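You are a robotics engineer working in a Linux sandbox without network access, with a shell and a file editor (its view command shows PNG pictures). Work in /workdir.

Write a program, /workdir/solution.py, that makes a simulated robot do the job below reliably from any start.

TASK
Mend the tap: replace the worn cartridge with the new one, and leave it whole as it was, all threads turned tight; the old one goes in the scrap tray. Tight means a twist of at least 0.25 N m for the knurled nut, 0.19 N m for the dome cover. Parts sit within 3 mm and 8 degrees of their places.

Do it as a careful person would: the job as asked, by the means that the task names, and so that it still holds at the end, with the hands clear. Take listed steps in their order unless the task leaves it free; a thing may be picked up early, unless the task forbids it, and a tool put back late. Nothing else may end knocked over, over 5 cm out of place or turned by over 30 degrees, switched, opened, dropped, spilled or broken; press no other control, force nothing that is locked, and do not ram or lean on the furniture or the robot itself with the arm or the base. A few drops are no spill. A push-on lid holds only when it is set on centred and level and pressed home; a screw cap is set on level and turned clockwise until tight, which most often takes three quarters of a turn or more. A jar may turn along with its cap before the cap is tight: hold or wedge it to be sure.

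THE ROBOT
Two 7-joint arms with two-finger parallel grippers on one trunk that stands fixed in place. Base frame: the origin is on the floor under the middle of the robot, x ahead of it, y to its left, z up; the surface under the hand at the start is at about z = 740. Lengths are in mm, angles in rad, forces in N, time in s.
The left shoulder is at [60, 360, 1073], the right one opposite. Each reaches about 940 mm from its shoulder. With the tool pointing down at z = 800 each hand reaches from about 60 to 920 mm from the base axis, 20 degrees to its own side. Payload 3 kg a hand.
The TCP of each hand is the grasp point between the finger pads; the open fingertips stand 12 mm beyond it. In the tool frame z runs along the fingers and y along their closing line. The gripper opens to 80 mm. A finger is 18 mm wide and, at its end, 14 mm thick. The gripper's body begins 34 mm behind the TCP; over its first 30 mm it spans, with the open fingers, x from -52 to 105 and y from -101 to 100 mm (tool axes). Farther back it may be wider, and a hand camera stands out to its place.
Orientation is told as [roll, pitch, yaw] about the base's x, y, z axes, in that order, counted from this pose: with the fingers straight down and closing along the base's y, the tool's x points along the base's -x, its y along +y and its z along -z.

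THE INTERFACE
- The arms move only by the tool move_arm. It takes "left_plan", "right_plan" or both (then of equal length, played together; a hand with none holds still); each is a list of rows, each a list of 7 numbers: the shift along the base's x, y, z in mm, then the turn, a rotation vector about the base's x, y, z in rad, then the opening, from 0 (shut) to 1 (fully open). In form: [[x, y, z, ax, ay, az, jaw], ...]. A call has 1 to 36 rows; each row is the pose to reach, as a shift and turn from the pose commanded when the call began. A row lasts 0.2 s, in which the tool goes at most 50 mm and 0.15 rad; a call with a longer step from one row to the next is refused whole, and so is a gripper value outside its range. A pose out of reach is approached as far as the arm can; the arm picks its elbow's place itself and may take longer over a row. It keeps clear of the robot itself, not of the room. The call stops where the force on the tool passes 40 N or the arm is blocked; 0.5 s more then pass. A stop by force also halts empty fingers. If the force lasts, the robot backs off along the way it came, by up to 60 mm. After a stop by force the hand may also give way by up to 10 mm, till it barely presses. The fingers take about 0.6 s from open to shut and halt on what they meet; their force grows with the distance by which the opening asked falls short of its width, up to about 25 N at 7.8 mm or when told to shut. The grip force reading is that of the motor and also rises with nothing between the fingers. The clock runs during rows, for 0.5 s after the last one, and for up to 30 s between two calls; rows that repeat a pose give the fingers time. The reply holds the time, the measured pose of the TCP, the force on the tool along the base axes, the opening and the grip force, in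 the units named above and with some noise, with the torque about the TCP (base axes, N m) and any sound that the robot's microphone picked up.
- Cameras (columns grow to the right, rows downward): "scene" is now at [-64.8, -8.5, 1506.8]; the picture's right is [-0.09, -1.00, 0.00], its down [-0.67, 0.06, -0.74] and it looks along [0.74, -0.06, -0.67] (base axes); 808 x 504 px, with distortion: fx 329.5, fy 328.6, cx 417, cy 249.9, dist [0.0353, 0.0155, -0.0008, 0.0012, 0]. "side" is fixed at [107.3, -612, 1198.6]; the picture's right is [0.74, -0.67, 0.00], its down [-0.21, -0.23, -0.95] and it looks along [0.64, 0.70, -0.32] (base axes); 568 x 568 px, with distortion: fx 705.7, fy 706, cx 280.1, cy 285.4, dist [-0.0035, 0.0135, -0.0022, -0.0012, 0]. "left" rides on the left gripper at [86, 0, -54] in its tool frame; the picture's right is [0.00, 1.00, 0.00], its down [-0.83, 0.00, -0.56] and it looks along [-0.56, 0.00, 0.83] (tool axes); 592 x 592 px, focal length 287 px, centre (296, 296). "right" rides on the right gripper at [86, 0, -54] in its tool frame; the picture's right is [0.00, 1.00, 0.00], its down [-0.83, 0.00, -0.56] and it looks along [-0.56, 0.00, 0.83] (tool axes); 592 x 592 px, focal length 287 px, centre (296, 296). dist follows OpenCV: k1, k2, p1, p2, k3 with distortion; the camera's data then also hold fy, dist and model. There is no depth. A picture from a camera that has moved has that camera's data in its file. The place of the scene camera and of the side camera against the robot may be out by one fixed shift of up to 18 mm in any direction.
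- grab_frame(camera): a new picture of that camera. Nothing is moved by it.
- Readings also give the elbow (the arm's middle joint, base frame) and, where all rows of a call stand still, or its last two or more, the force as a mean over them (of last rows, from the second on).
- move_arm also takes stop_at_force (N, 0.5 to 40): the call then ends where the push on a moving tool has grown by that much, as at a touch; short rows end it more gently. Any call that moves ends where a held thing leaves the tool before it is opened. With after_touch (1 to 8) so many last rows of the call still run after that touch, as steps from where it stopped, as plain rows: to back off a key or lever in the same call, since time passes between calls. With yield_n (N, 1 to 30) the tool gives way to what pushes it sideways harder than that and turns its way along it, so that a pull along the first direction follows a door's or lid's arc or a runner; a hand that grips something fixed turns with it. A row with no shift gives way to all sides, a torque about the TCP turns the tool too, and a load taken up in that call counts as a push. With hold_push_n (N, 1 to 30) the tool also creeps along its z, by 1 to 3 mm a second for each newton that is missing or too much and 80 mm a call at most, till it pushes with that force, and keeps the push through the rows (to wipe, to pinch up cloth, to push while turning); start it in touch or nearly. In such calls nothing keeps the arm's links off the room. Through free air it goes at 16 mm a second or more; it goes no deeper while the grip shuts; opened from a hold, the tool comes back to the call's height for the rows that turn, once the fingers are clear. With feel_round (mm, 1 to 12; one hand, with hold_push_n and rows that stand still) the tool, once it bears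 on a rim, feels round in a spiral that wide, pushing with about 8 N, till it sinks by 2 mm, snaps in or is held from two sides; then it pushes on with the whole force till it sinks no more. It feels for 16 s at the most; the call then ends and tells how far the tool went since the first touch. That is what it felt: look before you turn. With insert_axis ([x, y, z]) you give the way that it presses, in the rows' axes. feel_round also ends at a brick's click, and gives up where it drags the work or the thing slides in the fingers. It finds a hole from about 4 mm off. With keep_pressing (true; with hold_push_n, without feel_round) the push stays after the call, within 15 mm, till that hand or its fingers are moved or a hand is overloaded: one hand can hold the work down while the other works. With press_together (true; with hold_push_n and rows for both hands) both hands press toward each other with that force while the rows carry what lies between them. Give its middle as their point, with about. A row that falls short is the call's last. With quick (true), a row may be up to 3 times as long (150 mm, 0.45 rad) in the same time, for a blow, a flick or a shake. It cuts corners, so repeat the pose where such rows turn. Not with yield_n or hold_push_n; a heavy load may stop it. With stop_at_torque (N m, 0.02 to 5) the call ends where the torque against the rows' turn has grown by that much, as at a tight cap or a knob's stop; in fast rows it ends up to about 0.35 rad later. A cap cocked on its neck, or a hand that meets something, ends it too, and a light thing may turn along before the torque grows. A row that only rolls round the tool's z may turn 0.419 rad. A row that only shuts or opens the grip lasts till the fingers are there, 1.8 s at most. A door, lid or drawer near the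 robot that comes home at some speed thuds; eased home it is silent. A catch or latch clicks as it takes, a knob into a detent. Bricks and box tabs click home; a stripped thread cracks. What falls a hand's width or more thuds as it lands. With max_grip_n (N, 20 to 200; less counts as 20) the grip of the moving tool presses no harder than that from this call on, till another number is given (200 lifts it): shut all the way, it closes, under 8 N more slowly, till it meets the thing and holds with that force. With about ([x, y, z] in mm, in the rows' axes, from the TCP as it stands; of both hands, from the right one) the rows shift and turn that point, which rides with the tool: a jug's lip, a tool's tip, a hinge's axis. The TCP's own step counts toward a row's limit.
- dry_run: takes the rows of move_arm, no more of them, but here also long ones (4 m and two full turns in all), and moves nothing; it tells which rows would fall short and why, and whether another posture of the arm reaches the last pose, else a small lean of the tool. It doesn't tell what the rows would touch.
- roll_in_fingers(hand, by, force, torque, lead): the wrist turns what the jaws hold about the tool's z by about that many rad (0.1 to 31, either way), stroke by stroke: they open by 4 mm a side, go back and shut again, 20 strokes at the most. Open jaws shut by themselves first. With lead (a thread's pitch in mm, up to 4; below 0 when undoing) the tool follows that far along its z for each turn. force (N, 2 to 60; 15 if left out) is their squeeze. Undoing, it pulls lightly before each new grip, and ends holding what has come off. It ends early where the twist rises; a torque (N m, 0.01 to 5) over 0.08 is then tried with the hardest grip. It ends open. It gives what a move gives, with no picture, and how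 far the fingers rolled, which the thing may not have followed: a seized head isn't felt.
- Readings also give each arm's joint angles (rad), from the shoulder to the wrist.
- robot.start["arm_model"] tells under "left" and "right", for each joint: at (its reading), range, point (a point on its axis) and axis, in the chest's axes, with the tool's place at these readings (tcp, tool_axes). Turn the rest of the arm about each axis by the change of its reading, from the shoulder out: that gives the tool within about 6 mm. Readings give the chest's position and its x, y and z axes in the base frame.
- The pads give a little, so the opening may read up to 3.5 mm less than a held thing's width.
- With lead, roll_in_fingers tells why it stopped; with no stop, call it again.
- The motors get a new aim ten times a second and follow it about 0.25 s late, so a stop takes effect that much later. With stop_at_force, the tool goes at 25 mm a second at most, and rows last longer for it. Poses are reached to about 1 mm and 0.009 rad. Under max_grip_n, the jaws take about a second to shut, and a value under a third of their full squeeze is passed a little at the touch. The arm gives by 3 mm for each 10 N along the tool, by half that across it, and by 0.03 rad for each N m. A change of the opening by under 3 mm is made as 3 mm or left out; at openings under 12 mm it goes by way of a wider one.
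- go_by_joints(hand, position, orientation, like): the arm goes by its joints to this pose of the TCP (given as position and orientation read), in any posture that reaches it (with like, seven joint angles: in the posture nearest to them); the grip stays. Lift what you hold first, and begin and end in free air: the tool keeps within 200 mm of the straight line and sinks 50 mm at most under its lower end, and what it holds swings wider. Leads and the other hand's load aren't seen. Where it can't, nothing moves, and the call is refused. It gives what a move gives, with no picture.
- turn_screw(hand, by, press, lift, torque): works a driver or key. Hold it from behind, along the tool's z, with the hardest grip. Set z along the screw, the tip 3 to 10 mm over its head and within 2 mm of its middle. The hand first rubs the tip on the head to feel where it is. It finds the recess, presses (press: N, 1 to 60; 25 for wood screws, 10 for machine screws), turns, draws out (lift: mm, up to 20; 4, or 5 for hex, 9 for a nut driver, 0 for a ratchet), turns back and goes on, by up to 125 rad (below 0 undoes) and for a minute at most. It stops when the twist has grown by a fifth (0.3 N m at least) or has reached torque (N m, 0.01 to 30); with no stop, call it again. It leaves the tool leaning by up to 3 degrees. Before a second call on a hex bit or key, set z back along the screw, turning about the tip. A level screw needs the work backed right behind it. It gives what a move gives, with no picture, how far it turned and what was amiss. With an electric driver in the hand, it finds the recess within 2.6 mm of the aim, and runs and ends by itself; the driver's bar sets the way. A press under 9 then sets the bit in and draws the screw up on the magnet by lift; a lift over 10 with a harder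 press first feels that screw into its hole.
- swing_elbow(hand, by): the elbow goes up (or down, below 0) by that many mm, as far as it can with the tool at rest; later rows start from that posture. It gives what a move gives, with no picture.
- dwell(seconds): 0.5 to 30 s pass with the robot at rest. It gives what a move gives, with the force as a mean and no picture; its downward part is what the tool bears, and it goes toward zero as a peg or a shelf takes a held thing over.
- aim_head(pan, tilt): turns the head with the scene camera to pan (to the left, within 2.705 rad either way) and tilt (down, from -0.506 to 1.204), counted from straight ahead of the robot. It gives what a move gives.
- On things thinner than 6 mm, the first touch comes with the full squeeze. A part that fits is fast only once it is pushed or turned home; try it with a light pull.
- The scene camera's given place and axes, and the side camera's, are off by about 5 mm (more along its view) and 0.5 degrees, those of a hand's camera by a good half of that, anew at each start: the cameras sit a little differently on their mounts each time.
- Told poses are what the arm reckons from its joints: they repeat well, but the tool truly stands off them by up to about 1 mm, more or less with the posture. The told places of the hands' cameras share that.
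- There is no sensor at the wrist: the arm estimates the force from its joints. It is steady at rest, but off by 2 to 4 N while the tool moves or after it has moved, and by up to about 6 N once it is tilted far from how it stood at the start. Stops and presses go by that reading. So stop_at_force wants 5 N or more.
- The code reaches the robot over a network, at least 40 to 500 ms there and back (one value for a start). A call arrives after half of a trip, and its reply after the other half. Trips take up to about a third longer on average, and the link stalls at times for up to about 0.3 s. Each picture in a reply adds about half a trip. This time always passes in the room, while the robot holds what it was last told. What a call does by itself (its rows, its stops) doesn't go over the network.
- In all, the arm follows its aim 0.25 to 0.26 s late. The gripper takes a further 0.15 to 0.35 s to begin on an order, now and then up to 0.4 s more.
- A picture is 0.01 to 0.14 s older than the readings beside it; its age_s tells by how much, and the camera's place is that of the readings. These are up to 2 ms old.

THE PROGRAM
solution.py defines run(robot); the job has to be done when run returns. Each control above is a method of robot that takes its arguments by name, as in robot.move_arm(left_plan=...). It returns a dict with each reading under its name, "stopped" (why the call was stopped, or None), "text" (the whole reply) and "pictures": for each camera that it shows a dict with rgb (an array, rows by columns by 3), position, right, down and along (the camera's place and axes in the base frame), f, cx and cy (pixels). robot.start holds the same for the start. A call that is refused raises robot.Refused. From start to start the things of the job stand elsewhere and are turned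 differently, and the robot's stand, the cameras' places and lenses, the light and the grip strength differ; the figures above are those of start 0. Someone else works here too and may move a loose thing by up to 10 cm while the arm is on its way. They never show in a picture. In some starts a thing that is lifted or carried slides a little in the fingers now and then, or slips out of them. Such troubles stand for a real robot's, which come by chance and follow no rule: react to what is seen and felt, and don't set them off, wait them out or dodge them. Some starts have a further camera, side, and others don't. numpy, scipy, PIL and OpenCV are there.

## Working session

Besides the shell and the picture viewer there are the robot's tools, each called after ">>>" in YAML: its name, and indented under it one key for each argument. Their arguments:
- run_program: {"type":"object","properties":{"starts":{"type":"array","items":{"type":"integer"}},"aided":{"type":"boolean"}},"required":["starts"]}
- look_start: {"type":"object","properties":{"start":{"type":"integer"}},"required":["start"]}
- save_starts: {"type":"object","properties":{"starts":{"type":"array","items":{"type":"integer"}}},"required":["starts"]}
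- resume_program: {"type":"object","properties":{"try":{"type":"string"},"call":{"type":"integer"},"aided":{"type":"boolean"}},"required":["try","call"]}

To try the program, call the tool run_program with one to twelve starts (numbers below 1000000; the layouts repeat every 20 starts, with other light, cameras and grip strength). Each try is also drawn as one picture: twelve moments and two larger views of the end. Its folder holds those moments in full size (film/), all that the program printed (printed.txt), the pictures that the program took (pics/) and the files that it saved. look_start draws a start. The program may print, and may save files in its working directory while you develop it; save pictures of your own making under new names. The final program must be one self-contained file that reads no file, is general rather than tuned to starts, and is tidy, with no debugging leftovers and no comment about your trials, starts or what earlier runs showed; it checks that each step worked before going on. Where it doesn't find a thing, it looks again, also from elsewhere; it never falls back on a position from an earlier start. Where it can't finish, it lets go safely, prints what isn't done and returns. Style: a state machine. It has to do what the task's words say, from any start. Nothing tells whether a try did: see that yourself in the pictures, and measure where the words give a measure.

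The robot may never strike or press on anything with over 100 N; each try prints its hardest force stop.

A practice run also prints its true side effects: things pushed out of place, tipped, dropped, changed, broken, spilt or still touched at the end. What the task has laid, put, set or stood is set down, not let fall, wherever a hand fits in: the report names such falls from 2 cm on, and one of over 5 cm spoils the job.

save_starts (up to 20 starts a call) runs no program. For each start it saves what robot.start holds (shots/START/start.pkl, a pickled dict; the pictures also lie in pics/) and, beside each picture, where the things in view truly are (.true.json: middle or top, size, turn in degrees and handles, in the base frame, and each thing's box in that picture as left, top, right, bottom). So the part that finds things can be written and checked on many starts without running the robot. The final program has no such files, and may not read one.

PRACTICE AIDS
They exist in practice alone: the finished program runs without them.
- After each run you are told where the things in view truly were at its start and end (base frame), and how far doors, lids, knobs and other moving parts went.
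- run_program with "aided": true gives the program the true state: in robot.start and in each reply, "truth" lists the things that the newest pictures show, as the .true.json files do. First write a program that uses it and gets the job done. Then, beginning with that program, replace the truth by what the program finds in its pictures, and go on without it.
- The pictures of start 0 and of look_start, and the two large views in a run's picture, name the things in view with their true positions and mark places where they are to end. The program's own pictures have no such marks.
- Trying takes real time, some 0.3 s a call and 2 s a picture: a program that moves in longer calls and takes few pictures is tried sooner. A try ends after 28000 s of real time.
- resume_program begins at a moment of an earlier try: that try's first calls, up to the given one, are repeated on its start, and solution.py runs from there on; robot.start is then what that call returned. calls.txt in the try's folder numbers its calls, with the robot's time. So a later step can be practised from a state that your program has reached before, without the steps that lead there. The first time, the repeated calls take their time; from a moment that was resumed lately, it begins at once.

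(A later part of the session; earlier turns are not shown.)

View /workdir/v/m1.png

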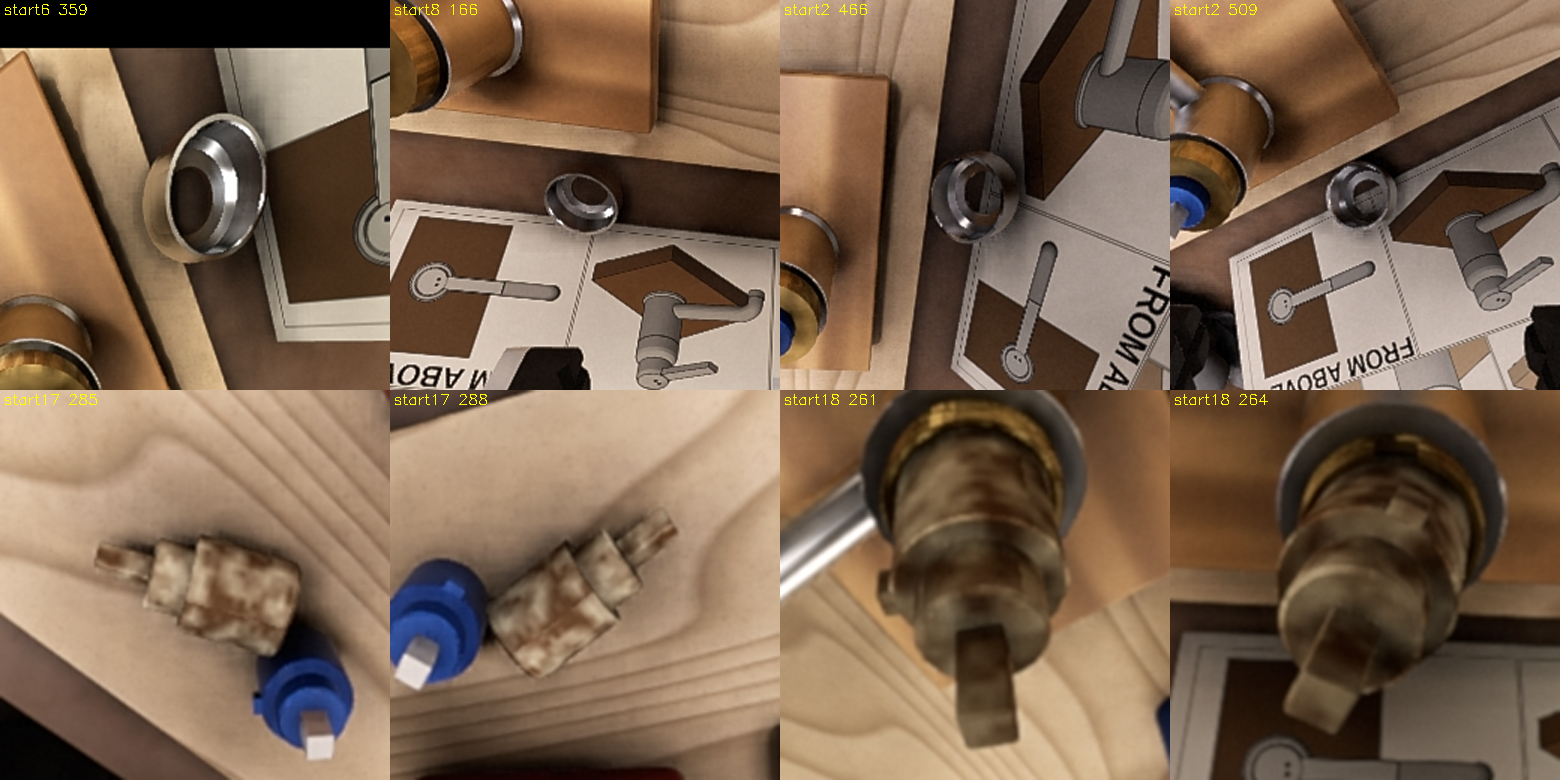

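```bash
cd /workdir; wc -l src/*.py; cat src/p0_head.py src/p1_kit.py
```

```text
  113 src/p0_head.py
  186 src/p1_kit.py
  400 src/p2_sight.py
  217 src/p3_arm.py
 1022 src/p4_job.py
 1938 total
"""Replace the worn cartridge of a mixer tap and put the tap together again.

The program is a state machine (class Job).  Things are found by laying edge
and colour models of the kit's parts over the pictures.  Lengths are in mm,
angles in rad, forces in N.  A part's own frame has its origin in the middle of
its foot and its x axis along its lug, handle or spout.
"""
from collections import Counter
from contextlib import contextmanager, suppress
from dataclasses import dataclass, field, replace
from enum import Enum, auto

import cv2
import numpy as np
from scipy.spatial import cKDTree
from scipy.spatial.transform import Rotation

UP = np.array([0.0, 0.0, 1.0])
TABLE_HEIGHT = 740.0
BOARD_THICKNESS = 12.0


class Trouble(Exception):
    """A step did not work; the state machine decides how to go on."""


class OutOfSight(Trouble):
    """No camera can be brought over a place."""


class Slip(Trouble):
    """What the fingers held has left them."""


# ------------------------------------------------------------------ geometry

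def turned(yaw):
    return Rotation.from_rotvec([0.0, 0.0, yaw]).as_matrix()


def pitched(angle):
    return Rotation.from_rotvec([0.0, angle, 0.0]).as_matrix()


def heading(yaw):
    return np.array([np.cos(yaw), np.sin(yaw), 0.0])


def wrapped(angle):
    return (angle + np.pi) % (2 * np.pi) - np.pi


def at_height(point, z):
    return np.array([point[0], point[1], z], float)


def apart(a, b):
    """Horizontal distance between two points."""
    return float(np.hypot(a[0] - b[0], a[1] - b[1]))


def unit(vector):
    return vector / np.linalg.norm(vector)


def span(half, step):
    count = int(round(half / step))
    return np.arange(-count, count + 1) * step


def lattice(xs, ys, zs=(0.0,)):
    return np.stack(np.meshgrid(xs, ys, zs), -1).reshape(-1, 3).astype(float)


@dataclass(eq=False)
class Pose:
    position: np.ndarray
    axes: np.ndarray

    @property
    def yaw(self):
        return float(np.arctan2(self.axes[1, 0], self.axes[0, 0]))

    @property
    def tilt(self):
        return float(np.arccos(np.clip(self.axes[2, 2], -1, 1)))

    def outward(self, points):
        """From this frame into the base frame."""
        return np.asarray(points, float) @ self.axes.T + self.position

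    def inward(self, points):
        """From the base frame into this frame."""
        return (np.asarray(points, float) - self.position) @ self.axes

    def along(self, distance):
        """Shifted along its own z."""
        return Pose(self.outward(distance * UP), self.axes)

    def times(self, other):
        return Pose(self.outward(other.position), self.axes @ other.axes)

    def inverse(self):
        return Pose(self.inward(np.zeros(3)), self.axes.T)

    def seen_from(self, frame):
        return frame.inverse().times(self)

    def nudged(self, change):
        """Shifted by change[:3] and turned by change[3:], in the base's axes."""
        return Pose(self.position + change[:3],
                    Rotation.from_rotvec(change[3:6]).as_matrix() @ self.axes)


# ------------------------------------------------------------------- the kit

def ring(radius, z, count=40, centre=(0.0, 0.0)):
    """Edge points of a level circle: rows of a point and its tangent."""
    a = (np.arange(count) + 0.5) * 2 * np.pi / count
    return np.c_[centre[0] + radius * np.cos(a), centre[1] + radius * np.sin(a),
                 np.full(count, z), -np.sin(a), np.cos(a), np.zeros(count)]


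def line(start, end, count):
    start, way = np.array(start, float), np.subtract(end, start)
    share = (np.arange(count)[:, None] + 0.5) / count
    return np.c_[start + share * way, np.tile(unit(way), (count, 1))]


def path(corners, count):
    return np.vstack([line(a, b, count) for a, b in zip(corners, corners[1:])])


def rectangle(x0, x1, half_y, z, count):
    return path([(x0, -half_y, z), (x1, -half_y, z), (x1, half_y, z),
                 (x0, half_y, z), (x0, -half_y, z)], count)


@dataclass(eq=False)
class Shape:
    """What a camera sees of a thing, in the thing's own frame."""
    edges: np.ndarray
    solids: list = field(default_factory=list)   # tubes: inner and outer radius, foot, top
    skins: list = field(default_factory=list)    # pairs of a material and points on it
    outlined: bool = False                       # the tubes' outlines count as edges too

    def raised(self, z):
        return Shape(self.edges + [0, 0, z, 0, 0, 0],
                     [(a, b, foot + z, top + z) for a, b, foot, top in self.solids],
                     [(material, points[:, :3] + z * UP) for material, points in self.skins],
                     self.outlined)

    def __add__(self, other):
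        return Shape(np.vstack([self.edges, other.edges]), self.solids + other.solids,
                     self.skins + other.skins, self.outlined)

    @property
    def cloud(self):
        """Points all over the thing's outside."""
        rings = [ring(outer, z, 20) for _, outer, foot, top in self.solids
                 for z in np.linspace(foot, top, int((top - foot) / 8) + 2)]
        return np.vstack(rings + [self.edges])[:, :3]

    def visible(self, points, eye):
        rays = eye - points[:, :3]
        rays /= np.linalg.norm(rays, axis=1, keepdims=True)
        probes = points[:, None, :3] + rays[:, None] * np.arange(1.5, 150, 1.5)[:, None]
        radius, z = np.hypot(probes[..., 0], probes[..., 1]), probes[..., 2]
        free = np.ones(len(points), bool)
        for inner, outer, foot, top in self.solids:
            free &= ~((radius > inner) & (radius < outer - 0.4)
                      & (z > foot + 0.4) & (z < top - 0.4)).any(1)
        return free

    def outlines(self, eye):
        """Where the tubes' sides turn away from this point."""
        away, lines = np.hypot(eye[0], eye[1]), []
        for _, outer, foot, top in self.solids:
            count = int((top - foot) * away / np.linalg.norm(eye) / 2)
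            for side in (-1, 1) if count and away > outer else ():
                rim = outer * heading(np.arctan2(eye[1], eye[0]) + side * np.arccos(outer / away))
                lines.append(line(rim + foot * UP, rim + top * UP, count))
        return lines

    def seen_from(self, eye):
        """The shape without what it hides of itself from this point."""
        edges = np.vstack([self.edges] + (self.outlines(eye) if self.outlined else []))
        skins = [(material, points[self.visible(points, eye)]) for material, points in self.skins]
        return Shape(edges[self.visible(edges, eye)], self.solids, [skin for skin in skins if len(skin[1])],
                     self.outlined)


@dataclass(eq=False)
class Part:
    name: str
    shape: Shape            # what of it is round
    width: float            # between the fingers
    waist: float            # the middle of the band that they take, above its foot
    grip: float             # the TCP above its foot
    height: float
    seat: float             # its foot above the tap's foot when it is home
    key: Shape = None       # what tells which way it points
    inside: Shape = None    # the walls of a hollow part, with the edges within
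    most_tilt: float = np.pi    # at which it can come to rest
    turns: int = 0          # length of its thread
    tight: float = 0.0      # twist that the task asks for, N m

    @property
    def whole(self):
        return self.shape + self.key if self.key else self.shape

    @property
    def middle(self):
        return float(self.shape.edges[:, 2].mean())

    @property
    def all_round(self):
        """Its round shape as it is seen from any side."""
        if self.inside:
            return Shape(np.vstack([self.shape.edges, self.inside.edges]), self.inside.solids, outlined=True)
        return Shape(self.shape.edges, self.shape.solids, self.shape.skins, outlined=True)

    def shape_at(self, pose):
        """The whole shape to look for when it has this attitude."""
        if pose.tilt < 0.5:
            return self.whole
        return self.all_round + self.key if self.key else self.all_round


def cartridge(name, material):
    lug = path([(17.4, -3.4, 37), (20.3, -3.4, 37), (20.3, 3.4, 37), (17.4, 3.4, 37)], 3)
    stem = rectangle(-4.45, 4.45, 4.45, 71.5, 4)
    solids = [(-1, 17.4, 0, 38), (-1, 12.3, 37, 52), (-1, 5, 51, 71)]
    body = Shape(np.vstack([ring(17.4, 38), ring(12.3, 52, 28), ring(17.3, 0)]), solids,
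                 [(material, np.vstack([ring(15, 38, 10), ring(9, 52, 8), ring(17.4, 19, 8)]))])
    key = Shape(np.vstack([lug, lug, stem]), solids,
                [(material, line((19, -3, 37), (19, 3, 37), 3))])
    return Part(name, body, width=24.5, waist=45, grip=52, height=72, seat=78, key=key, most_tilt=0.6 * np.pi)


HANDLE_LENGTH = 100.0
LEVER = Part(
    'lever',
    Shape(np.vstack([ring(20, 23, 48), ring(21.8, 0)]),
          [(-1, 20, 0, 23), (-1, 21.8, 0, 8), (-1, 10, 22, 25)]),
    width=44, waist=10, grip=15, height=34, seat=133,
    key=Shape(np.vstack([ring(1.8, 26.6, 8, (8, 4)), ring(1.8, 26.6, 8, (8, -4)),
                         line((25, 8.4, 22.8), (99, 8.1, 34.4), 12),
                         line((25, -8.4, 22.8), (99, -8.1, 34.4), 12),
                         line((99, -8, 34.4), (99, 8, 34.4), 4),
                         rectangle(-4.8, 4.8, 4.8, 0, 3)])))
HANDLE = np.vstack([line((24, y, z), (99, y, z + 11.6), 25)[:, :3] for y in (-8, 0, 8) for z in (15, 22.8)])
DOME = Part(
    'dome cover',
    Shape(np.vstack([ring(26, 21.3), ring(14.25, 25.1), ring(27.5, 0)]),
          [(14.7, 27.5, 0, 19), (14.7, 20, 18, 24.5)]),
    width=55, waist=10, grip=15, height=25, seat=104, turns=2, tight=0.19,
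    inside=Shape(np.vstack([ring(25.2, 0), ring(20.8, 21.5), ring(14.1, 21.5)]),
                 [(25.6, 27.5, 0, 19), (22.5, 26, 18, 21.5), (14.7, 22.9, 21.3, 24.6)]))
NUT = Part(
    'knurled nut',
    Shape(np.vstack([ring(23.75, 14.2), ring(12.9, 14.2), ring(24.2, 0)]),
          [(13.3, 24.2, 0, 14)]),
    width=48.5, waist=7, grip=13.5, height=14, seat=106, turns=3, tight=0.25,
    inside=Shape(np.vstack([ring(21.2, 0), ring(21.2, 9.5), ring(12.9, 9.5)]),
                 [(21.7, 24.2, 0, 14), (13.3, 22.1, 9.3, 14)]))
WORN = cartridge('worn cartridge', 'beige')
NEW = cartridge('new cartridge', 'blue')
PITCH = 1.5

BLOCK_HEIGHT = 32.0
BLOCK = Shape(rectangle(-55, 84.7, 99.8, BLOCK_HEIGHT, 20), [(-1, 27.3, 30, 104)],
              [('oak', lattice((-35, 15, 65), (-80, -55, 55, 80), (BLOCK_HEIGHT,)))])
BODY = Shape(np.vstack([ring(27.1, 104), ring(20.9, 115), ring(18.7, 115.5)]),
             [(18.9, 20.9, 103, 115)])
COLLAR_HEIGHT = 116.0
TRAY_FLOOR = 4.0
TRAY_HEIGHT = 28.0
TRAY = Shape(rectangle(-64, 64, 54, TRAY_HEIGHT, 12),
             skins=[('red', lattice((-45, 0, 45), (-35, 0, 35), (15,)))])

# In the tap's frame: the block's top, the spout, and the room that is left free behind the board.
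SURROUNDINGS = np.vstack(
    [lattice(np.linspace(-55, 85, 15), span(100, 10), (BLOCK_HEIGHT,)),
     lattice(np.arange(30, 190, 10), (-13, 0, 13), (60, 80, 100))]
    + [lattice((-behind,), span(600, 15), (height,))
       for behind, height in ((110, 25), (110, 50), (118, 80), (125, 110), (135, 140),
                              (145, 170), (165, 220), (182, 270))])


def tap_shape(stack, proud=0.0):
    """The tap on its block with these parts in their places, the topmost so much too high."""
    shape = BLOCK + BODY
    for part in stack:
        seated = (part.whole if part is LEVER else part.shape).raised(part.seat + proud * (part is stack[-1]))
        if part.turns:
            seated.solids = [(-1, *solid[1:]) for solid in seated.solids]
        shape = shape + Shape(seated.edges, seated.solids)
    return shape
```

```bash
cd /workdir; cat src/p2_sight.py
```

```text
# --------------------------------------------------------------------- sight

# Materials by their tint, which is (log R/G, log G/B) less that of the board.
MATERIALS = {
    'beige': lambda u, v: (abs(u - 0.04) < 0.2) & (abs(v - 0.04) < 0.2),
    'oak': lambda u, v: (u > 0.02) & (u < 0.35) & (v > 0.07) & (v < 0.35),
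    'blue': lambda u, v: (u < -0.25) & (v < -0.42),
    'red': lambda u, v: (u > 0.25) & (v < 0.08),
}
HAND_COVERS_FROM_ROW = 530


def grain_of(image, blur):
    """Each pixel's edge direction as a complex number of twice its angle; small where no edge is."""
    red, green, blue = cv2.split(cv2.GaussianBlur(image, (0, 0), blur))
    doubled, power = 0, (0.02 / (0.5 + blur)) ** 2
    for channel in ((red + green + blue) / 3, red - green, green - blue):
        gx, gy = (cv2.Sobel(channel, cv2.CV_32F, *order) / 8 for order in ((1, 0), (0, 1)))
        doubled, power = doubled + (gy - 1j * gx) ** 2, power + gx * gx + gy * gy
    return doubled / power


class View:
    """A picture with its camera.  `mount` corrects the camera's told place and axes."""

    def __init__(self, picture, on_hand, mount=np.zeros(6), board_tint=np.zeros(2)):
        self.told = Pose(np.array(picture['position'], float),
                         Rotation.from_matrix(np.c_[picture['right'], picture['down'],
                                                    picture['along']]).as_matrix())
        self.focal = np.array([picture['f'], picture.get('fy', picture['f'])], np.float32)
        self.centre = np.array([picture['cx'], picture['cy']], np.float32)
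        self.rgb = np.ascontiguousarray(picture['rgb'][:HAND_COVERS_FROM_ROW if on_hand else None])
        if picture.get('dist') is not None:
            lens = np.r_[np.c_[np.diag(self.focal), self.centre], [UP]]
            self.rgb = cv2.undistort(self.rgb, lens, np.array(picture['dist'], float))
        self.size = np.array(self.rgb.shape[1::-1])
        smooth = cv2.GaussianBlur(self.rgb.astype(np.float32), (0, 0), 0.7)
        self.lab = cv2.cvtColor(smooth / 255, cv2.COLOR_RGB2Lab)
        self.log = np.log(smooth + 8)
        self.tint = cv2.GaussianBlur(-np.diff(self.log, axis=2), (0, 0), 0.8) - board_tint
        self.grains, self.unexplained = {}, np.ones(self.rgb.shape[:2], np.uint8)
        self.remount(mount)

    def remount(self, mount):
        self.camera = self.told.times(Pose(mount[:3], Rotation.from_rotvec(mount[3:]).as_matrix()))

    def project(self, points):
        local = self.camera.inward(points)
        return local[..., :2] / np.maximum(local[..., 2:], 1.0) * self.focal + self.centre

    def shows(self, pixels, margin=0):
        return ((pixels >= margin) & (pixels <= self.size - 1 - margin)).all(-1)

    def sample(self, image, pixels):
        index = np.rint(np.clip(pixels, 0, self.size - 1)).astype(int)
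        return image[index[..., 1], index[..., 0]]

    def made_of(self, material, points):
        pixels = self.project(points)
        tint = self.sample(self.tint, pixels)
        return MATERIALS[material](tint[..., 0], tint[..., 1]) & self.shows(pixels)

    def usual_tint(self, points):
        """The tint of the brighter half of these points."""
        pixels = self.project(points)
        pixels = pixels[self.shows(pixels)]
        if len(pixels) < 20:
            return np.zeros(2)
        light = self.sample(self.log, pixels).sum(1)
        return np.median(self.sample(self.tint, pixels)[light >= np.median(light)], axis=0)

    def grain(self, blur):
        blur = round(max(blur, 0.5) * 2) / 2
        if blur not in self.grains:
            grain = grain_of(self.log, blur) * self.unexplained
            self.grains[blur] = np.dstack([grain.real, grain.imag]).astype(np.float32)
        return self.grains[blur]

    def pass_over(self, points):
        """Blot out a thing that is known to be there, so that nothing else is matched to it."""
        pixels = self.project(points)
        if self.shows(pixels, -100).all():
            cv2.fillConvexPoly(self.unexplained, cv2.convexHull(np.int32(np.rint(pixels))), 0)
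            self.grains.clear()

    def nearest_edges(self, points, tangents, reach):
        """Where the picture has an edge across each model point: place, normal, weight."""
        pixels = self.project(points)
        along = self.project(points + 0.1 * tangents) - pixels
        along /= np.linalg.norm(along, axis=1, keepdims=True) + 1e-9
        normals = along[:, ::-1] * [1, -1]
        steps = span(reach + 1, 0.5)
        profile = 0
        for side in (-1.5, 0.0, 1.5):
            probes = (pixels + side * along)[:, None] + steps[:, None] * normals[:, None]
            probes = np.clip(probes, -10, 2000).astype(np.float32)
            profile = profile + cv2.remap(self.lab, probes[..., 0], probes[..., 1], cv2.INTER_LINEAR) / 3
        slope = np.linalg.norm((profile[:, 2:] - profile[:, :-2]) * [1, 1.5, 1.5], axis=2)
        before, here, after, steps = slope[:, :-2], slope[:, 1:-1], slope[:, 2:], steps[2:-2]
        merit = ((here >= before) & (here > after)) * np.minimum(here, 12) * np.exp(-(steps / reach) ** 2)
        best = merit.argmax(1)
        a, b, c = (values[np.arange(len(best)), best] for values in (before, here, after))
        offset = steps[best] + np.clip(0.25 * (a - c) / np.minimum(a - 2 * b + c, -1e-6), -0.5, 0.5)
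        found = (merit.max(1) > 0) & (b > 1.0) & self.shows(pixels, reach + 2)
        return pixels + offset[:, None] * normals, normals, found * np.minimum(b / 6, 1)


def skin_match(view, shape, positions, axes):
    """The share of a shape's coloured points that look right, for each position."""
    shares = [view.made_of(material, positions[:, None] + points[:, :3] @ axes.T).mean(1)
              for material, points in shape.skins]
    return np.mean(shares, axis=0) if shares else np.ones(len(positions))


def edge_match(view, shape, positions, axes, blur):
    """How well the picture's edges run along the shape's, up to 1, for each position."""
    if not len(shape.edges):
        return np.zeros(len(positions))
    turn = axes.T @ view.camera.axes
    origins, offsets, tangents = (np.float32(vectors.T) for vectors in (
        view.camera.inward(positions), shape.edges[:, :3] @ turn, shape.edges[:, 3:] @ turn))
    points = origins[:, :, None] + offsets[:, None]
    x, y = points[:2] / np.maximum(points[2], 1)
    dx, dy = tangents[0] - x * tangents[2], tangents[1] - y * tangents[2]
    grain = cv2.remap(view.grain(blur), x * view.focal[0] + view.centre[0], y * view.focal[1] + view.centre[1],
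                      cv2.INTER_NEAREST)
    square = dx * dx + dy * dy + 1e-9
    cosine, sine = (dx * dx - dy * dy) / square, 2 * dx * dy / square
    if not shape.outlined:
        return (grain[..., 0] * cosine + grain[..., 1] * sine).mean(1)
    # Seen from its side a tube is mostly parallel lines, which must not be enough for a match.
    weight = np.sqrt(square)
    weight /= weight.sum(1, keepdims=True)
    cosine, sine = (part - (weight * part).sum(1, keepdims=True) for part in (cosine, sine))
    return ((weight * (grain[..., 0] * cosine + grain[..., 1] * sine)).sum(1)
            / np.maximum((weight * (cosine * cosine + sine * sine)).sum(1), 0.5))


def match(view, shape, pose):
    """Edge and colour match of a shape at one pose."""
    shape, place = shape.seen_from(pose.inward(view.camera.position)), pose.position[None]
    return (float(edge_match(view, shape, place, pose.axes, 0.5)[0]),
            float(skin_match(view, shape, place, pose.axes)[0]))


def support(views, shape, pose):
    """How much of the pictures a shape at this pose explains: the more edges that match, the better."""
    return sum((match(view, shape, pose)[0] - 0.3)
               * len(shape.seen_from(pose.inward(view.camera.position)).edges) for view in views)


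def sweep(views, shape, positions, rotations, step, count=1):
    """The best few of all these poses of a shape; the positions lie `step` apart."""
    middle, scored = positions.mean(0), []
    for axes in rotations:
        likely, score = positions, np.zeros(len(positions))
        for view in views:
            seen = shape.seen_from(Pose(middle, axes).inward(view.camera.position))
            blur = 0.4 * step * view.focal[0] / np.linalg.norm(middle - view.camera.position)
            skin = skin_match(view, seen, likely, axes)
            keep = skin >= 0.6 * skin.max()
            likely = likely[keep]
            score = score[keep] + edge_match(view, seen, likely, axes, blur) + 0.4 * skin[keep]
        scored += [(score[i], likely[i], axes) for i in np.argsort(-score)[:20 * count]]
    best = []
    for _, position, axes in sorted(scored, key=lambda entry: -entry[0]):
        if all(np.linalg.norm(position - pose.position) > 4 * step for pose in best):
            best.append(Pose(position, axes))
            if len(best) == count:
                break
    return best


def adjust(layout, spread, reaches=(5, 4, 3, 2, 2)):
    """Robust least squares on edges.

    layout(change) yields (view, edges, pose) for a change of the unknowns, and
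    `spread` tells how far each unknown may be off.  Returns the best change.
    """
    spread = np.asarray(spread, float)
    free = np.eye(len(spread))[spread > 0] * spread
    state = np.zeros(len(free))
    for reach in reaches:
        targets = [view.nearest_edges(pose.outward(edges[:, :3]), edges[:, 3:] @ pose.axes.T, reach)
                   for view, edges, pose in layout(state @ free)]

        def misses(values):
            return np.concatenate([((view.project(pose.outward(edges[:, :3])) - places) * normals).sum(1)
                                   for (view, edges, pose), (places, normals, _)
                                   in zip(layout(values @ free), targets)])

        miss = misses(state)
        slopes = np.stack([(misses(state + nudge) - miss) * 1e3 for nudge in 1e-3 * np.eye(len(free))], 1)
        trust = np.concatenate([target[2] for target in targets])
        step = np.zeros(len(free))
        for _ in range(6):
            weight = trust * np.clip(1 - ((miss + slopes @ step) / max(0.8 * reach, 1.5)) ** 2, 0, 1) ** 2
            step = -np.linalg.solve(slopes.T @ (slopes * weight[:, None]) + np.eye(len(free)),
                                    slopes.T @ (weight * miss) + state)
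        state = state + step
    return state @ free


def refine(views, shape, pose, spread):
    """The pose near this one at which the shape fits the pictures best."""
    seen = [(view, shape.seen_from(pose.inward(view.camera.position)).edges) for view in views]
    return pose.nudged(adjust(lambda change: [(*pair, pose.nudged(change)) for pair in seen], spread))


def calibrate(views, shape, pose, height_spread):
    """From several views of one thing: the camera's mount and the thing's pose."""
    edges = [shape.seen_from(pose.inward(view.camera.position)).edges for view in views]

    def layout(change):
        for view, seen in zip(views, edges):
            view.remount(change[6:])
            yield view, seen, pose.nudged(change)

    change = adjust(layout, [5, 5, height_spread, 0, 0, 0.05] + [3] * 3 + [0.005] * 3,
                    reaches=(12, 10, 8, 6, 4, 3, 2, 2))
    for view in views:
        view.remount(change[6:])
    return change[6:], pose.nudged(change)


def all_yaws(step, within=np.pi, about=0.0):
    return [turned(about + yaw) for yaw in span(within, step)]


def find_flat(view, shape, centre, half, step, rotations, height_spread=0.3, count=3):
    """The best (match, pose) of a shape that stands at the centre's height, or None."""
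    positions = centre + lattice(span(half, step), span(half, step))
    positions = positions[view.shows(view.project(positions + shape.edges[:, 2].mean() * UP))]
    if not len(positions):
        return None
    spread = [step + 2, step + 2, height_spread, 0, 0, 0.1 * (len(rotations) > 1)]
    found = []
    for pose in sweep([view], shape, positions, rotations, step, count):
        pose = refine([view], shape, pose, spread)
        found.append((match(view, shape, pose), pose))
    return best_of(found)


def find_rectangles(view, material, length, width, centre, half, count):
    """Poses of the level rectangles of this size and material that stand out best round a point."""
    cell = 3.0
    steps, reach = span(half, cell), span(np.hypot(length, width) / 2 + 2 * cell, cell)
    points = centre + lattice(steps, steps)
    pixels = view.project(points).reshape(len(steps), -1, 2)
    plan = cv2.remap(view.log, np.clip(pixels, -10, 2000).astype(np.float32), None, cv2.INTER_LINEAR)
    grain = grain_of(plan, 1.0) * view.shows(pixels, 3)
    colour = view.made_of(material, points).reshape(grain.shape).astype(np.float32)
    best, yaws = np.zeros(grain.shape), np.zeros(grain.shape)
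    for yaw in np.arange(0, np.pi, 0.05):
        local = abs(lattice(reach, reach) @ turned(yaw)).reshape(len(reach), -1, 3)
        past_end, past_side = local[..., 0] - length / 2, local[..., 1] - width / 2
        sides, ends = (abs(past_side) < cell) & (past_end < 0), (abs(past_end) < cell) & (past_side < 0)
        inside = (past_end < 0) & (past_side < 0)
        along = (grain * np.exp(-2j * yaw)).real.astype(np.float32)
        score = (cv2.filter2D(along, -1, (sides / sides.sum() - ends / ends.sum()) / 2)
                 + 0.3 * cv2.filter2D(colour, -1, inside / inside.sum()))
        yaws[score > best] = yaw
        best = np.maximum(best, score)
    best, found = best.ravel(), []
    while len(found) < count and best.max() > 0.35:
        top = best.argmax()
        found.append(Pose(points[top], turned(yaws.ravel()[top])))
        best[np.linalg.norm(points - points[top], axis=1) < 30] = 0
    return found


def best_of(found):
    found = [entry for entry in found if entry]
    return max(found, key=lambda entry: entry[0][0] + 0.4 * entry[0][1]) if found else None


def find_tap(view, stack, centre, half):
    """The best (match, pose) of the tap within `half` of this point on the board, or None."""
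    shape, found = tap_shape(stack), []
    for block in find_rectangles(view, 'oak', 140, 200, centre + BLOCK_HEIGHT * UP, half + 130, 3):
        for yaw in (block.yaw, block.yaw + np.pi):
            axis = at_height(block.position - 15 * heading(yaw), centre[2])
            found.append(find_flat(view, shape, axis, 21, 3.0, all_yaws(0.04, 0.08, yaw), 4, 2))
    return best_of(found)


def track_tap(view, stack, last):
    """The tap's pose if it is about where it was, else None."""
    found = find_flat(view, tap_shape(stack), last.position, 6, 1.0, all_yaws(0.02, 0.08, last.yaw), count=1)
    if found and found[0][0] > 0.4 and match(view, BLOCK, found[1])[0] > 0.2:
        return found[1]
    return None


def find_tray(view, centre, half):
    """The tray's pose within `half` of this point on the board, or None."""
    found = best_of(
        find_flat(view, TRAY, at_height(rim.position, centre[2]), 9, 3.0, all_yaws(0.05, 0.1, rim.yaw), count=1)
        for rim in find_rectangles(view, 'red', 128, 108, centre + TRAY_HEIGHT * UP, half + 90, 3))
    return found[1] if found and min(found[0]) > 0.35 else None


def find_standing(view, part, centre, half):
    """The pose of a part that stands upright within `half` of this point, or None."""
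    found = find_flat(view, part.shape, centre, half, 2.0, [np.eye(3)])
    if not found or found[0][0] < (0.4 if part.shape.skins else 0.55) or found[0][1] < 0.4:
        return None
    if not part.key:
        return found[1]
    return refine([view], part.whole, keyed([view], part, found[1]), [1, 1, 0.3, 0, 0, 0.05])


def keyed(views, part, pose):
    """A part's pose, turned about its own axis to where its handle or lug is seen."""
    return sweep(views, part.key, pose.position[None], [pose.axes @ turn for turn in all_yaws(0.035)], 0.7)[0]


def attitudes(part, step):
    """Tilt by tilt, the rotations that a fallen part may have."""
    for tilt in np.linspace(0, part.most_tilt, 1 + round(part.most_tilt / step)):
        count = 1 + int(2 * np.pi * np.sin(tilt) / step)
        yield [turned(yaw) @ pitched(tilt) for yaw in np.linspace(0, 2 * np.pi, count, endpoint=False)]


def find_resting(view, part, ground):
    """Where a part seems to rest on these points, in any attitude: pairs of support and middle."""
    shape, found = part.all_round.raised(-part.middle), []
    ground = ground[view.shows(view.project(ground), 10)]
    _, tiles = np.unique((ground[:, :2] - ground[:1, :2]) // 128, axis=0, return_inverse=True)
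    for rotations in attitudes(part, np.pi / 10):
        lift = -(shape.cloud @ rotations[0].T)[:, 2].min()
        for tile in set(tiles):
            for pose in sweep([view], shape, ground[tiles == tile] + lift * UP, rotations, 4.0, 2):
                pose = refine([view], shape, pose, [4, 4, 4, 0.2, 0.2, 0.2])
                edges, colour = match(view, shape, pose)
                if edges > 0.33 and colour > 0.3:
                    found.append((support([view], shape, pose), pose.position))
    leads = []
    for lead in sorted(found, key=lambda lead: -lead[0]):
        if all(apart(lead[1], middle) > 25 for _, middle in leads):
            leads.append(lead)
    return leads


def best_lead(leads, tried):
    """The untried one of these middles that has the most support from all views, or None."""
    fresh = [middle for _, middle in leads if all(apart(middle, other) > 15 for other in tried)]
    return max(fresh, default=None,
               key=lambda middle: sum(weight for weight, other in leads if apart(middle, other) < 15))


def find_seated(views, part, stack, tap):
    """The pose of a part if the tap looks more as if it sat squarely on top than not; else None."""
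    tap = refine(views, tap_shape([]), tap, [1, 1, 0, 0, 0, 0.01])
    best, proud = max((support(views, tap_shape(stack + [part], proud), tap), proud) for proud in range(12))
    return tap.along(part.seat + proud) if best > support(views, tap_shape(stack), tap) + 30 else None


def find_askew(views, part, middle, height_play):
    """The pose of a part in any attitude with its middle near this point, or None."""
    shape, found = part.all_round.raised(-part.middle), []
    middles = middle + lattice(span(15, 3), span(15, 3), span(height_play, 3))
    tilts = list(attitudes(part, 0.19))
    for first in range(0, len(tilts), 3):
        for pose in sweep(views, shape, middles, sum(tilts[first:first + 3], []), 3.0, 2):
            found.append(refine(views, shape, pose, [3, 3, 3, 0.1, 0.1, 0.1]).along(-part.middle))
    shape = part.all_round
    if part.key:
        shape = shape + part.key
        found = [refine(views, shape, keyed(views, part, pose), [1, 1, 1, 0.1, 0.1, 0.1]) for pose in found]
    pose = max(found, key=lambda pose: support(views, shape, pose))
    edges, colour = np.mean([match(view, shape, pose) for view in views], axis=0)
    find_askew.last = edges, colour, pose
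    return pose if edges > 0.48 and colour > 0.3 else None


def recheck(view, shape, pose):
    """The pose of a thing if it is still within a few millimetres of this one, else None."""
    found = find_flat(view, replace(shape, skins=[]), pose.position, 5, 1.0, [pose.axes], count=1)
    return found[1] if found and found[0][0] > 0.35 else None


def find_held(view, part, hand, expected):
    """A held part's pose in the hand's frame, or None.  It may have slid or tipped."""
    whole = part.shape_at(expected)
    shape = Shape(whole.edges[np.hypot(*whole.edges[:, :2].T) < 40], whole.solids,
                  outlined=whole.outlined).raised(-part.grip)
    pivot, best = hand.times(expected).along(part.grip).position, None
    for aside, down, lean in ((3, 3, 0.0), (12, 12 + part.height - part.grip, 0.42)):
        slides = lattice(span(aside, 1.0), span(1, 1.0), np.arange(-down, aside + 1)) @ hand.axes.T
        rotations = [hand.axes @ pitched(angle) @ expected.axes for angle in span(lean, 0.07)]
        pose, = sweep([view], shape, pivot + slides, rotations, 1.0)
        pose = refine([view], shape, pose, [2, 2, 2, 0.02, 0.02, 0])
        quality = match(view, shape, pose)[0]
        if best is None or quality > best[0] + 0.08:
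            best = quality, pose
        if quality > 0.7:
            break
    return best[1].along(-part.grip).seen_from(hand) if best[0] > 0.3 else None
```

```bash
cd /workdir; cat src/p3_arm.py
```

```text
# ---------------------------------------------------------------------- arms

FULL_OPENING = 80.0
FINGERTIP = 12.0            # beyond the TCP
CAMERA_BEHIND = 86.0        # the hand's x axis points from its camera to its fingers
EASY_REACH = 780.0          # from the shoulder, with the tool pointing down


def hand_axes(yaw, lean=0.0, cant=0.0):
    """The hand's z points to its wrist; a positive lean brings its camera up, cant tips it sideways."""
    return turned(yaw) @ Rotation.from_rotvec([cant, lean, 0.0]).as_matrix()


def hand_angles(axes):
    """Yaw, lean and cant of a hand with these axes."""
    _, _, z, w = Rotation.from_matrix(axes).as_quat()
    yaw = 2 * np.arctan2(z, w)
    cant, lean, _ = Rotation.from_matrix(turned(-yaw) @ axes).as_rotvec()
    return yaw, lean, cant


def hand_boxes(opening):
    """The left half of a hand as boxes, each by two corners: body, camera, finger and fingertip."""
    inside = opening / 2
    return np.array([[(-60, 0, 34), (52, 101, 260)], [(-100, 0, 46), (-60, 50, 130)],
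                     [(-10, inside, 8), (10, inside + 24, 34)],
                     [(-9, inside, -FINGERTIP), (9, inside + 15, 8)]])


def hand_cloud(opening):
    """Points all through the front of a hand."""
    half = np.vstack([lattice(*np.linspace(low, np.minimum(high, [60, 110, 60]), 12).T)
                      for low, high in hand_boxes(opening)])
    return np.vstack([half, half * [1, -1, 1]])


def hand_depth(axes, opening):
    """How far the lowest point of a hand with these axes lies under its TCP."""
    down = -axes[2]
    down[1] = abs(down[1])
    return float((hand_boxes(opening) * down).max(1).sum(1).max())


def clearance(obstacles, hand, opening):
    """The least gap between a hand at this pose and a cloud of points."""
    local = hand.inward(obstacles)
    local[:, 1] = abs(local[:, 1])
    return float(min(np.linalg.norm(local - np.clip(local, low, high), axis=1).min(initial=100)
                     for low, high in hand_boxes(opening)))


@dataclass(eq=False)
class Stance:
    """A pose of the hand, by its TCP and its angles."""
    point: np.ndarray
    yaw: float
    lean: float = 0.0
    cant: float = 0.0

    @classmethod
    def of(cls, pose):
        return cls(pose.position, *hand_angles(pose.axes))

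    @property
    def axes(self):
        return hand_axes(self.yaw, self.lean, self.cant)

    @property
    def way_out(self):
        """The steepest way up along which the fingers slide past what is between them."""
        closing = self.axes[:, 1]
        return unit(UP - closing[2] * closing)


class Arm:
    """One arm with its camera.  It keeps track of the pose that was last commanded."""

    def __init__(self, robot, side):
        self.robot, self.side, self.reply = robot, side, robot.start
        model = robot.start['arm_model'][side]
        self.shoulder = (np.array(robot.start['chest position'])
                         + np.array(model['point'][0]) @ np.array(robot.start['chest axes']))
        low, high = model['range'][-1]
        self.wrist_middle = np.sign(model['axis'][-1][2]) * (low + high) / 2
        self.wrist_play = (high - low) / 2 - 0.25
        self.opening_asked = FULL_OPENING
        self.lean = self.cant = 0.0
        self.mount, self.board_tint, self.calibrated = np.zeros(6), np.zeros(2), False
        self.outer_side = np.sign(self.shoulder[1])
        self.easy_posture = self.reading('joint angles')
        self.adopt_pose()

    def reading(self, name):
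        return np.array(self.reply[f'{self.side}_{name}'], float)

    @property
    def pose(self):
        return Pose(self.reading('position'), Rotation.from_euler('xyz', self.reading('orientation')).as_matrix())

    @property
    def opening(self):
        return float(self.reading('opening'))

    @property
    def push(self):
        """The upward force on the tool."""
        return float(self.reading('force')[2])

    @property
    def twist(self):
        return float(self.reading('moment')[2])

    @property
    def upper_arm_roll(self):
        return abs(self.reading('joint angles')[2])

    def heard(self, *sounds):
        return any(f'heard: {sound}' in self.reply['text'] for sound in sounds)

    def adopt_pose(self):
        self.aim = self.pose
        self.yaw = self.wrist_yaw(hand_angles(self.aim.axes)[0], self.aim.position)

    def easy_yaw(self, point):
        """The yaw in the middle of what the wrist allows over this point."""
        return np.arctan2(*(point - self.shoulder)[1::-1]) + self.wrist_middle

    def wrist_yaw(self, yaw, point):
        middle = self.easy_yaw(point)
        return middle + wrapped(yaw - middle)

    def stretch(self, point):
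        return apart(point, self.shoulder)

    def rows(self, poses):
        return [[*map(float, pose.position - self.aim.position),
                 *map(float, Rotation.from_matrix(pose.axes @ self.aim.axes.T).as_rotvec()),
                 self.opening_asked / FULL_OPENING] for pose in poses]

    def way(self, to, angles, step, turn):
        """The poses on the straight way to a point and to these angles of the hand, and each one's turn."""
        first = np.array([self.yaw, self.lean, self.cant])
        astray = Rotation.from_matrix(hand_axes(*first).T @ self.aim.axes).as_rotvec()
        angle = abs(angles - first).sum() + np.linalg.norm(astray)
        count = int(max(1, np.ceil(np.linalg.norm(to - self.aim.position) / step), np.ceil(angle / turn - 0.05)))
        return [Pose(self.aim.position + share * (to - self.aim.position),
                     hand_axes(*(first + share * (angles - first)))
                     @ Rotation.from_rotvec((1 - share) * astray).as_matrix())
                for share in np.arange(1, count + 1) / count], angle / count

    def can_reach(self, stance, via_height):
        """Whether the hand can come down on a stance from that height."""
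        point, yaw = stance.point, stance.yaw
        if abs(yaw - self.easy_yaw(point)) > self.wrist_play or self.stretch(point) > EASY_REACH + 20:
            return False
        poses = self.way(at_height(point, via_height), np.array([yaw, 0.0, 0.0]), 400, 1.0)[0]
        poses += [Pose(poses[-1].position, stance.axes), Pose(point, stance.axes)]
        return 'every row is in reach' in self.robot.dry_run(**{f'{self.side}_plan': self.rows(poses)})['text']

    def move(self, to=None, yaw=None, lean=None, cant=None, opening=None, step=35.0, turn=0.12, rest=0, **options):
        """Go straight to a pose; what is left out stays.  Returns why the move was stopped, or None."""
        to = self.aim.position if to is None else np.array(to, float)
        angles = np.array([old if new is None else new
                           for old, new in ((self.yaw, yaw), (self.lean, lean), (self.cant, cant))])
        if opening is not None:
            self.opening_asked = float(np.clip(opening, 0, FULL_OPENING))
        poses, turn = self.way(to, angles, step, turn)
        poses += poses[-1:] * rest
        self.yaw, self.lean, self.cant = angles
        per_call = int(min(36, 3.0 / max(turn, 0.01)))
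        for first in range(0, len(poses), per_call):
            batch = poses[first:first + per_call]
            self.reply = self.robot.move_arm(**{f'{self.side}_plan': self.rows(batch)}, **options)
            self.aim = batch[-1]
            if self.reply['stopped']:
                self.adopt_pose()
                if 'left the tool' in self.reply['stopped']:
                    raise Slip(f'a part has slipped out of the {self.side} hand')
                return self.reply['stopped']
        return None

    def shift(self, dz, **options):
        return self.move(self.aim.position + dz * UP, **options)

    def go(self, to=None, yaw=None, **options):
        """Move through free air, and check that the hand got there."""
        to = self.aim.position if to is None else to
        yaw = self.yaw if yaw is None else yaw
        for allowed in (1.5, 4.0, 4.0):
            if self.move(to, yaw, **options):
                break
            if np.linalg.norm(self.pose.position - to) < allowed:
                return
            self.adopt_pose()
        raise Trouble(f'the {self.side} hand did not get where it should')

    def set_fingers(self, opening, **options):
        self.move(opening=opening, rest=1, **options)

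    def feel_in(self, radius):
        """Feel round under a light push till the held part sinks in."""
        self.reply = self.robot.move_arm(**{f'{self.side}_plan': self.rows([self.aim] * 4)},
                                         hold_push_n=8, feel_round=radius)
        self.adopt_pose()

    def untwist(self):
        """Take an easy posture with the hand where it is."""
        with suppress(self.robot.Refused):
            self.reply = self.robot.go_by_joints(
                hand=self.side, position=self.reading('position').tolist(),
                orientation=self.reading('orientation').tolist(), like=self.easy_posture.tolist())
        self.adopt_pose()

    def look(self):
        picture = self.robot.grab_frame(camera=self.side)['pictures'][self.side]
        return View(picture, True, self.mount, self.board_tint)
```

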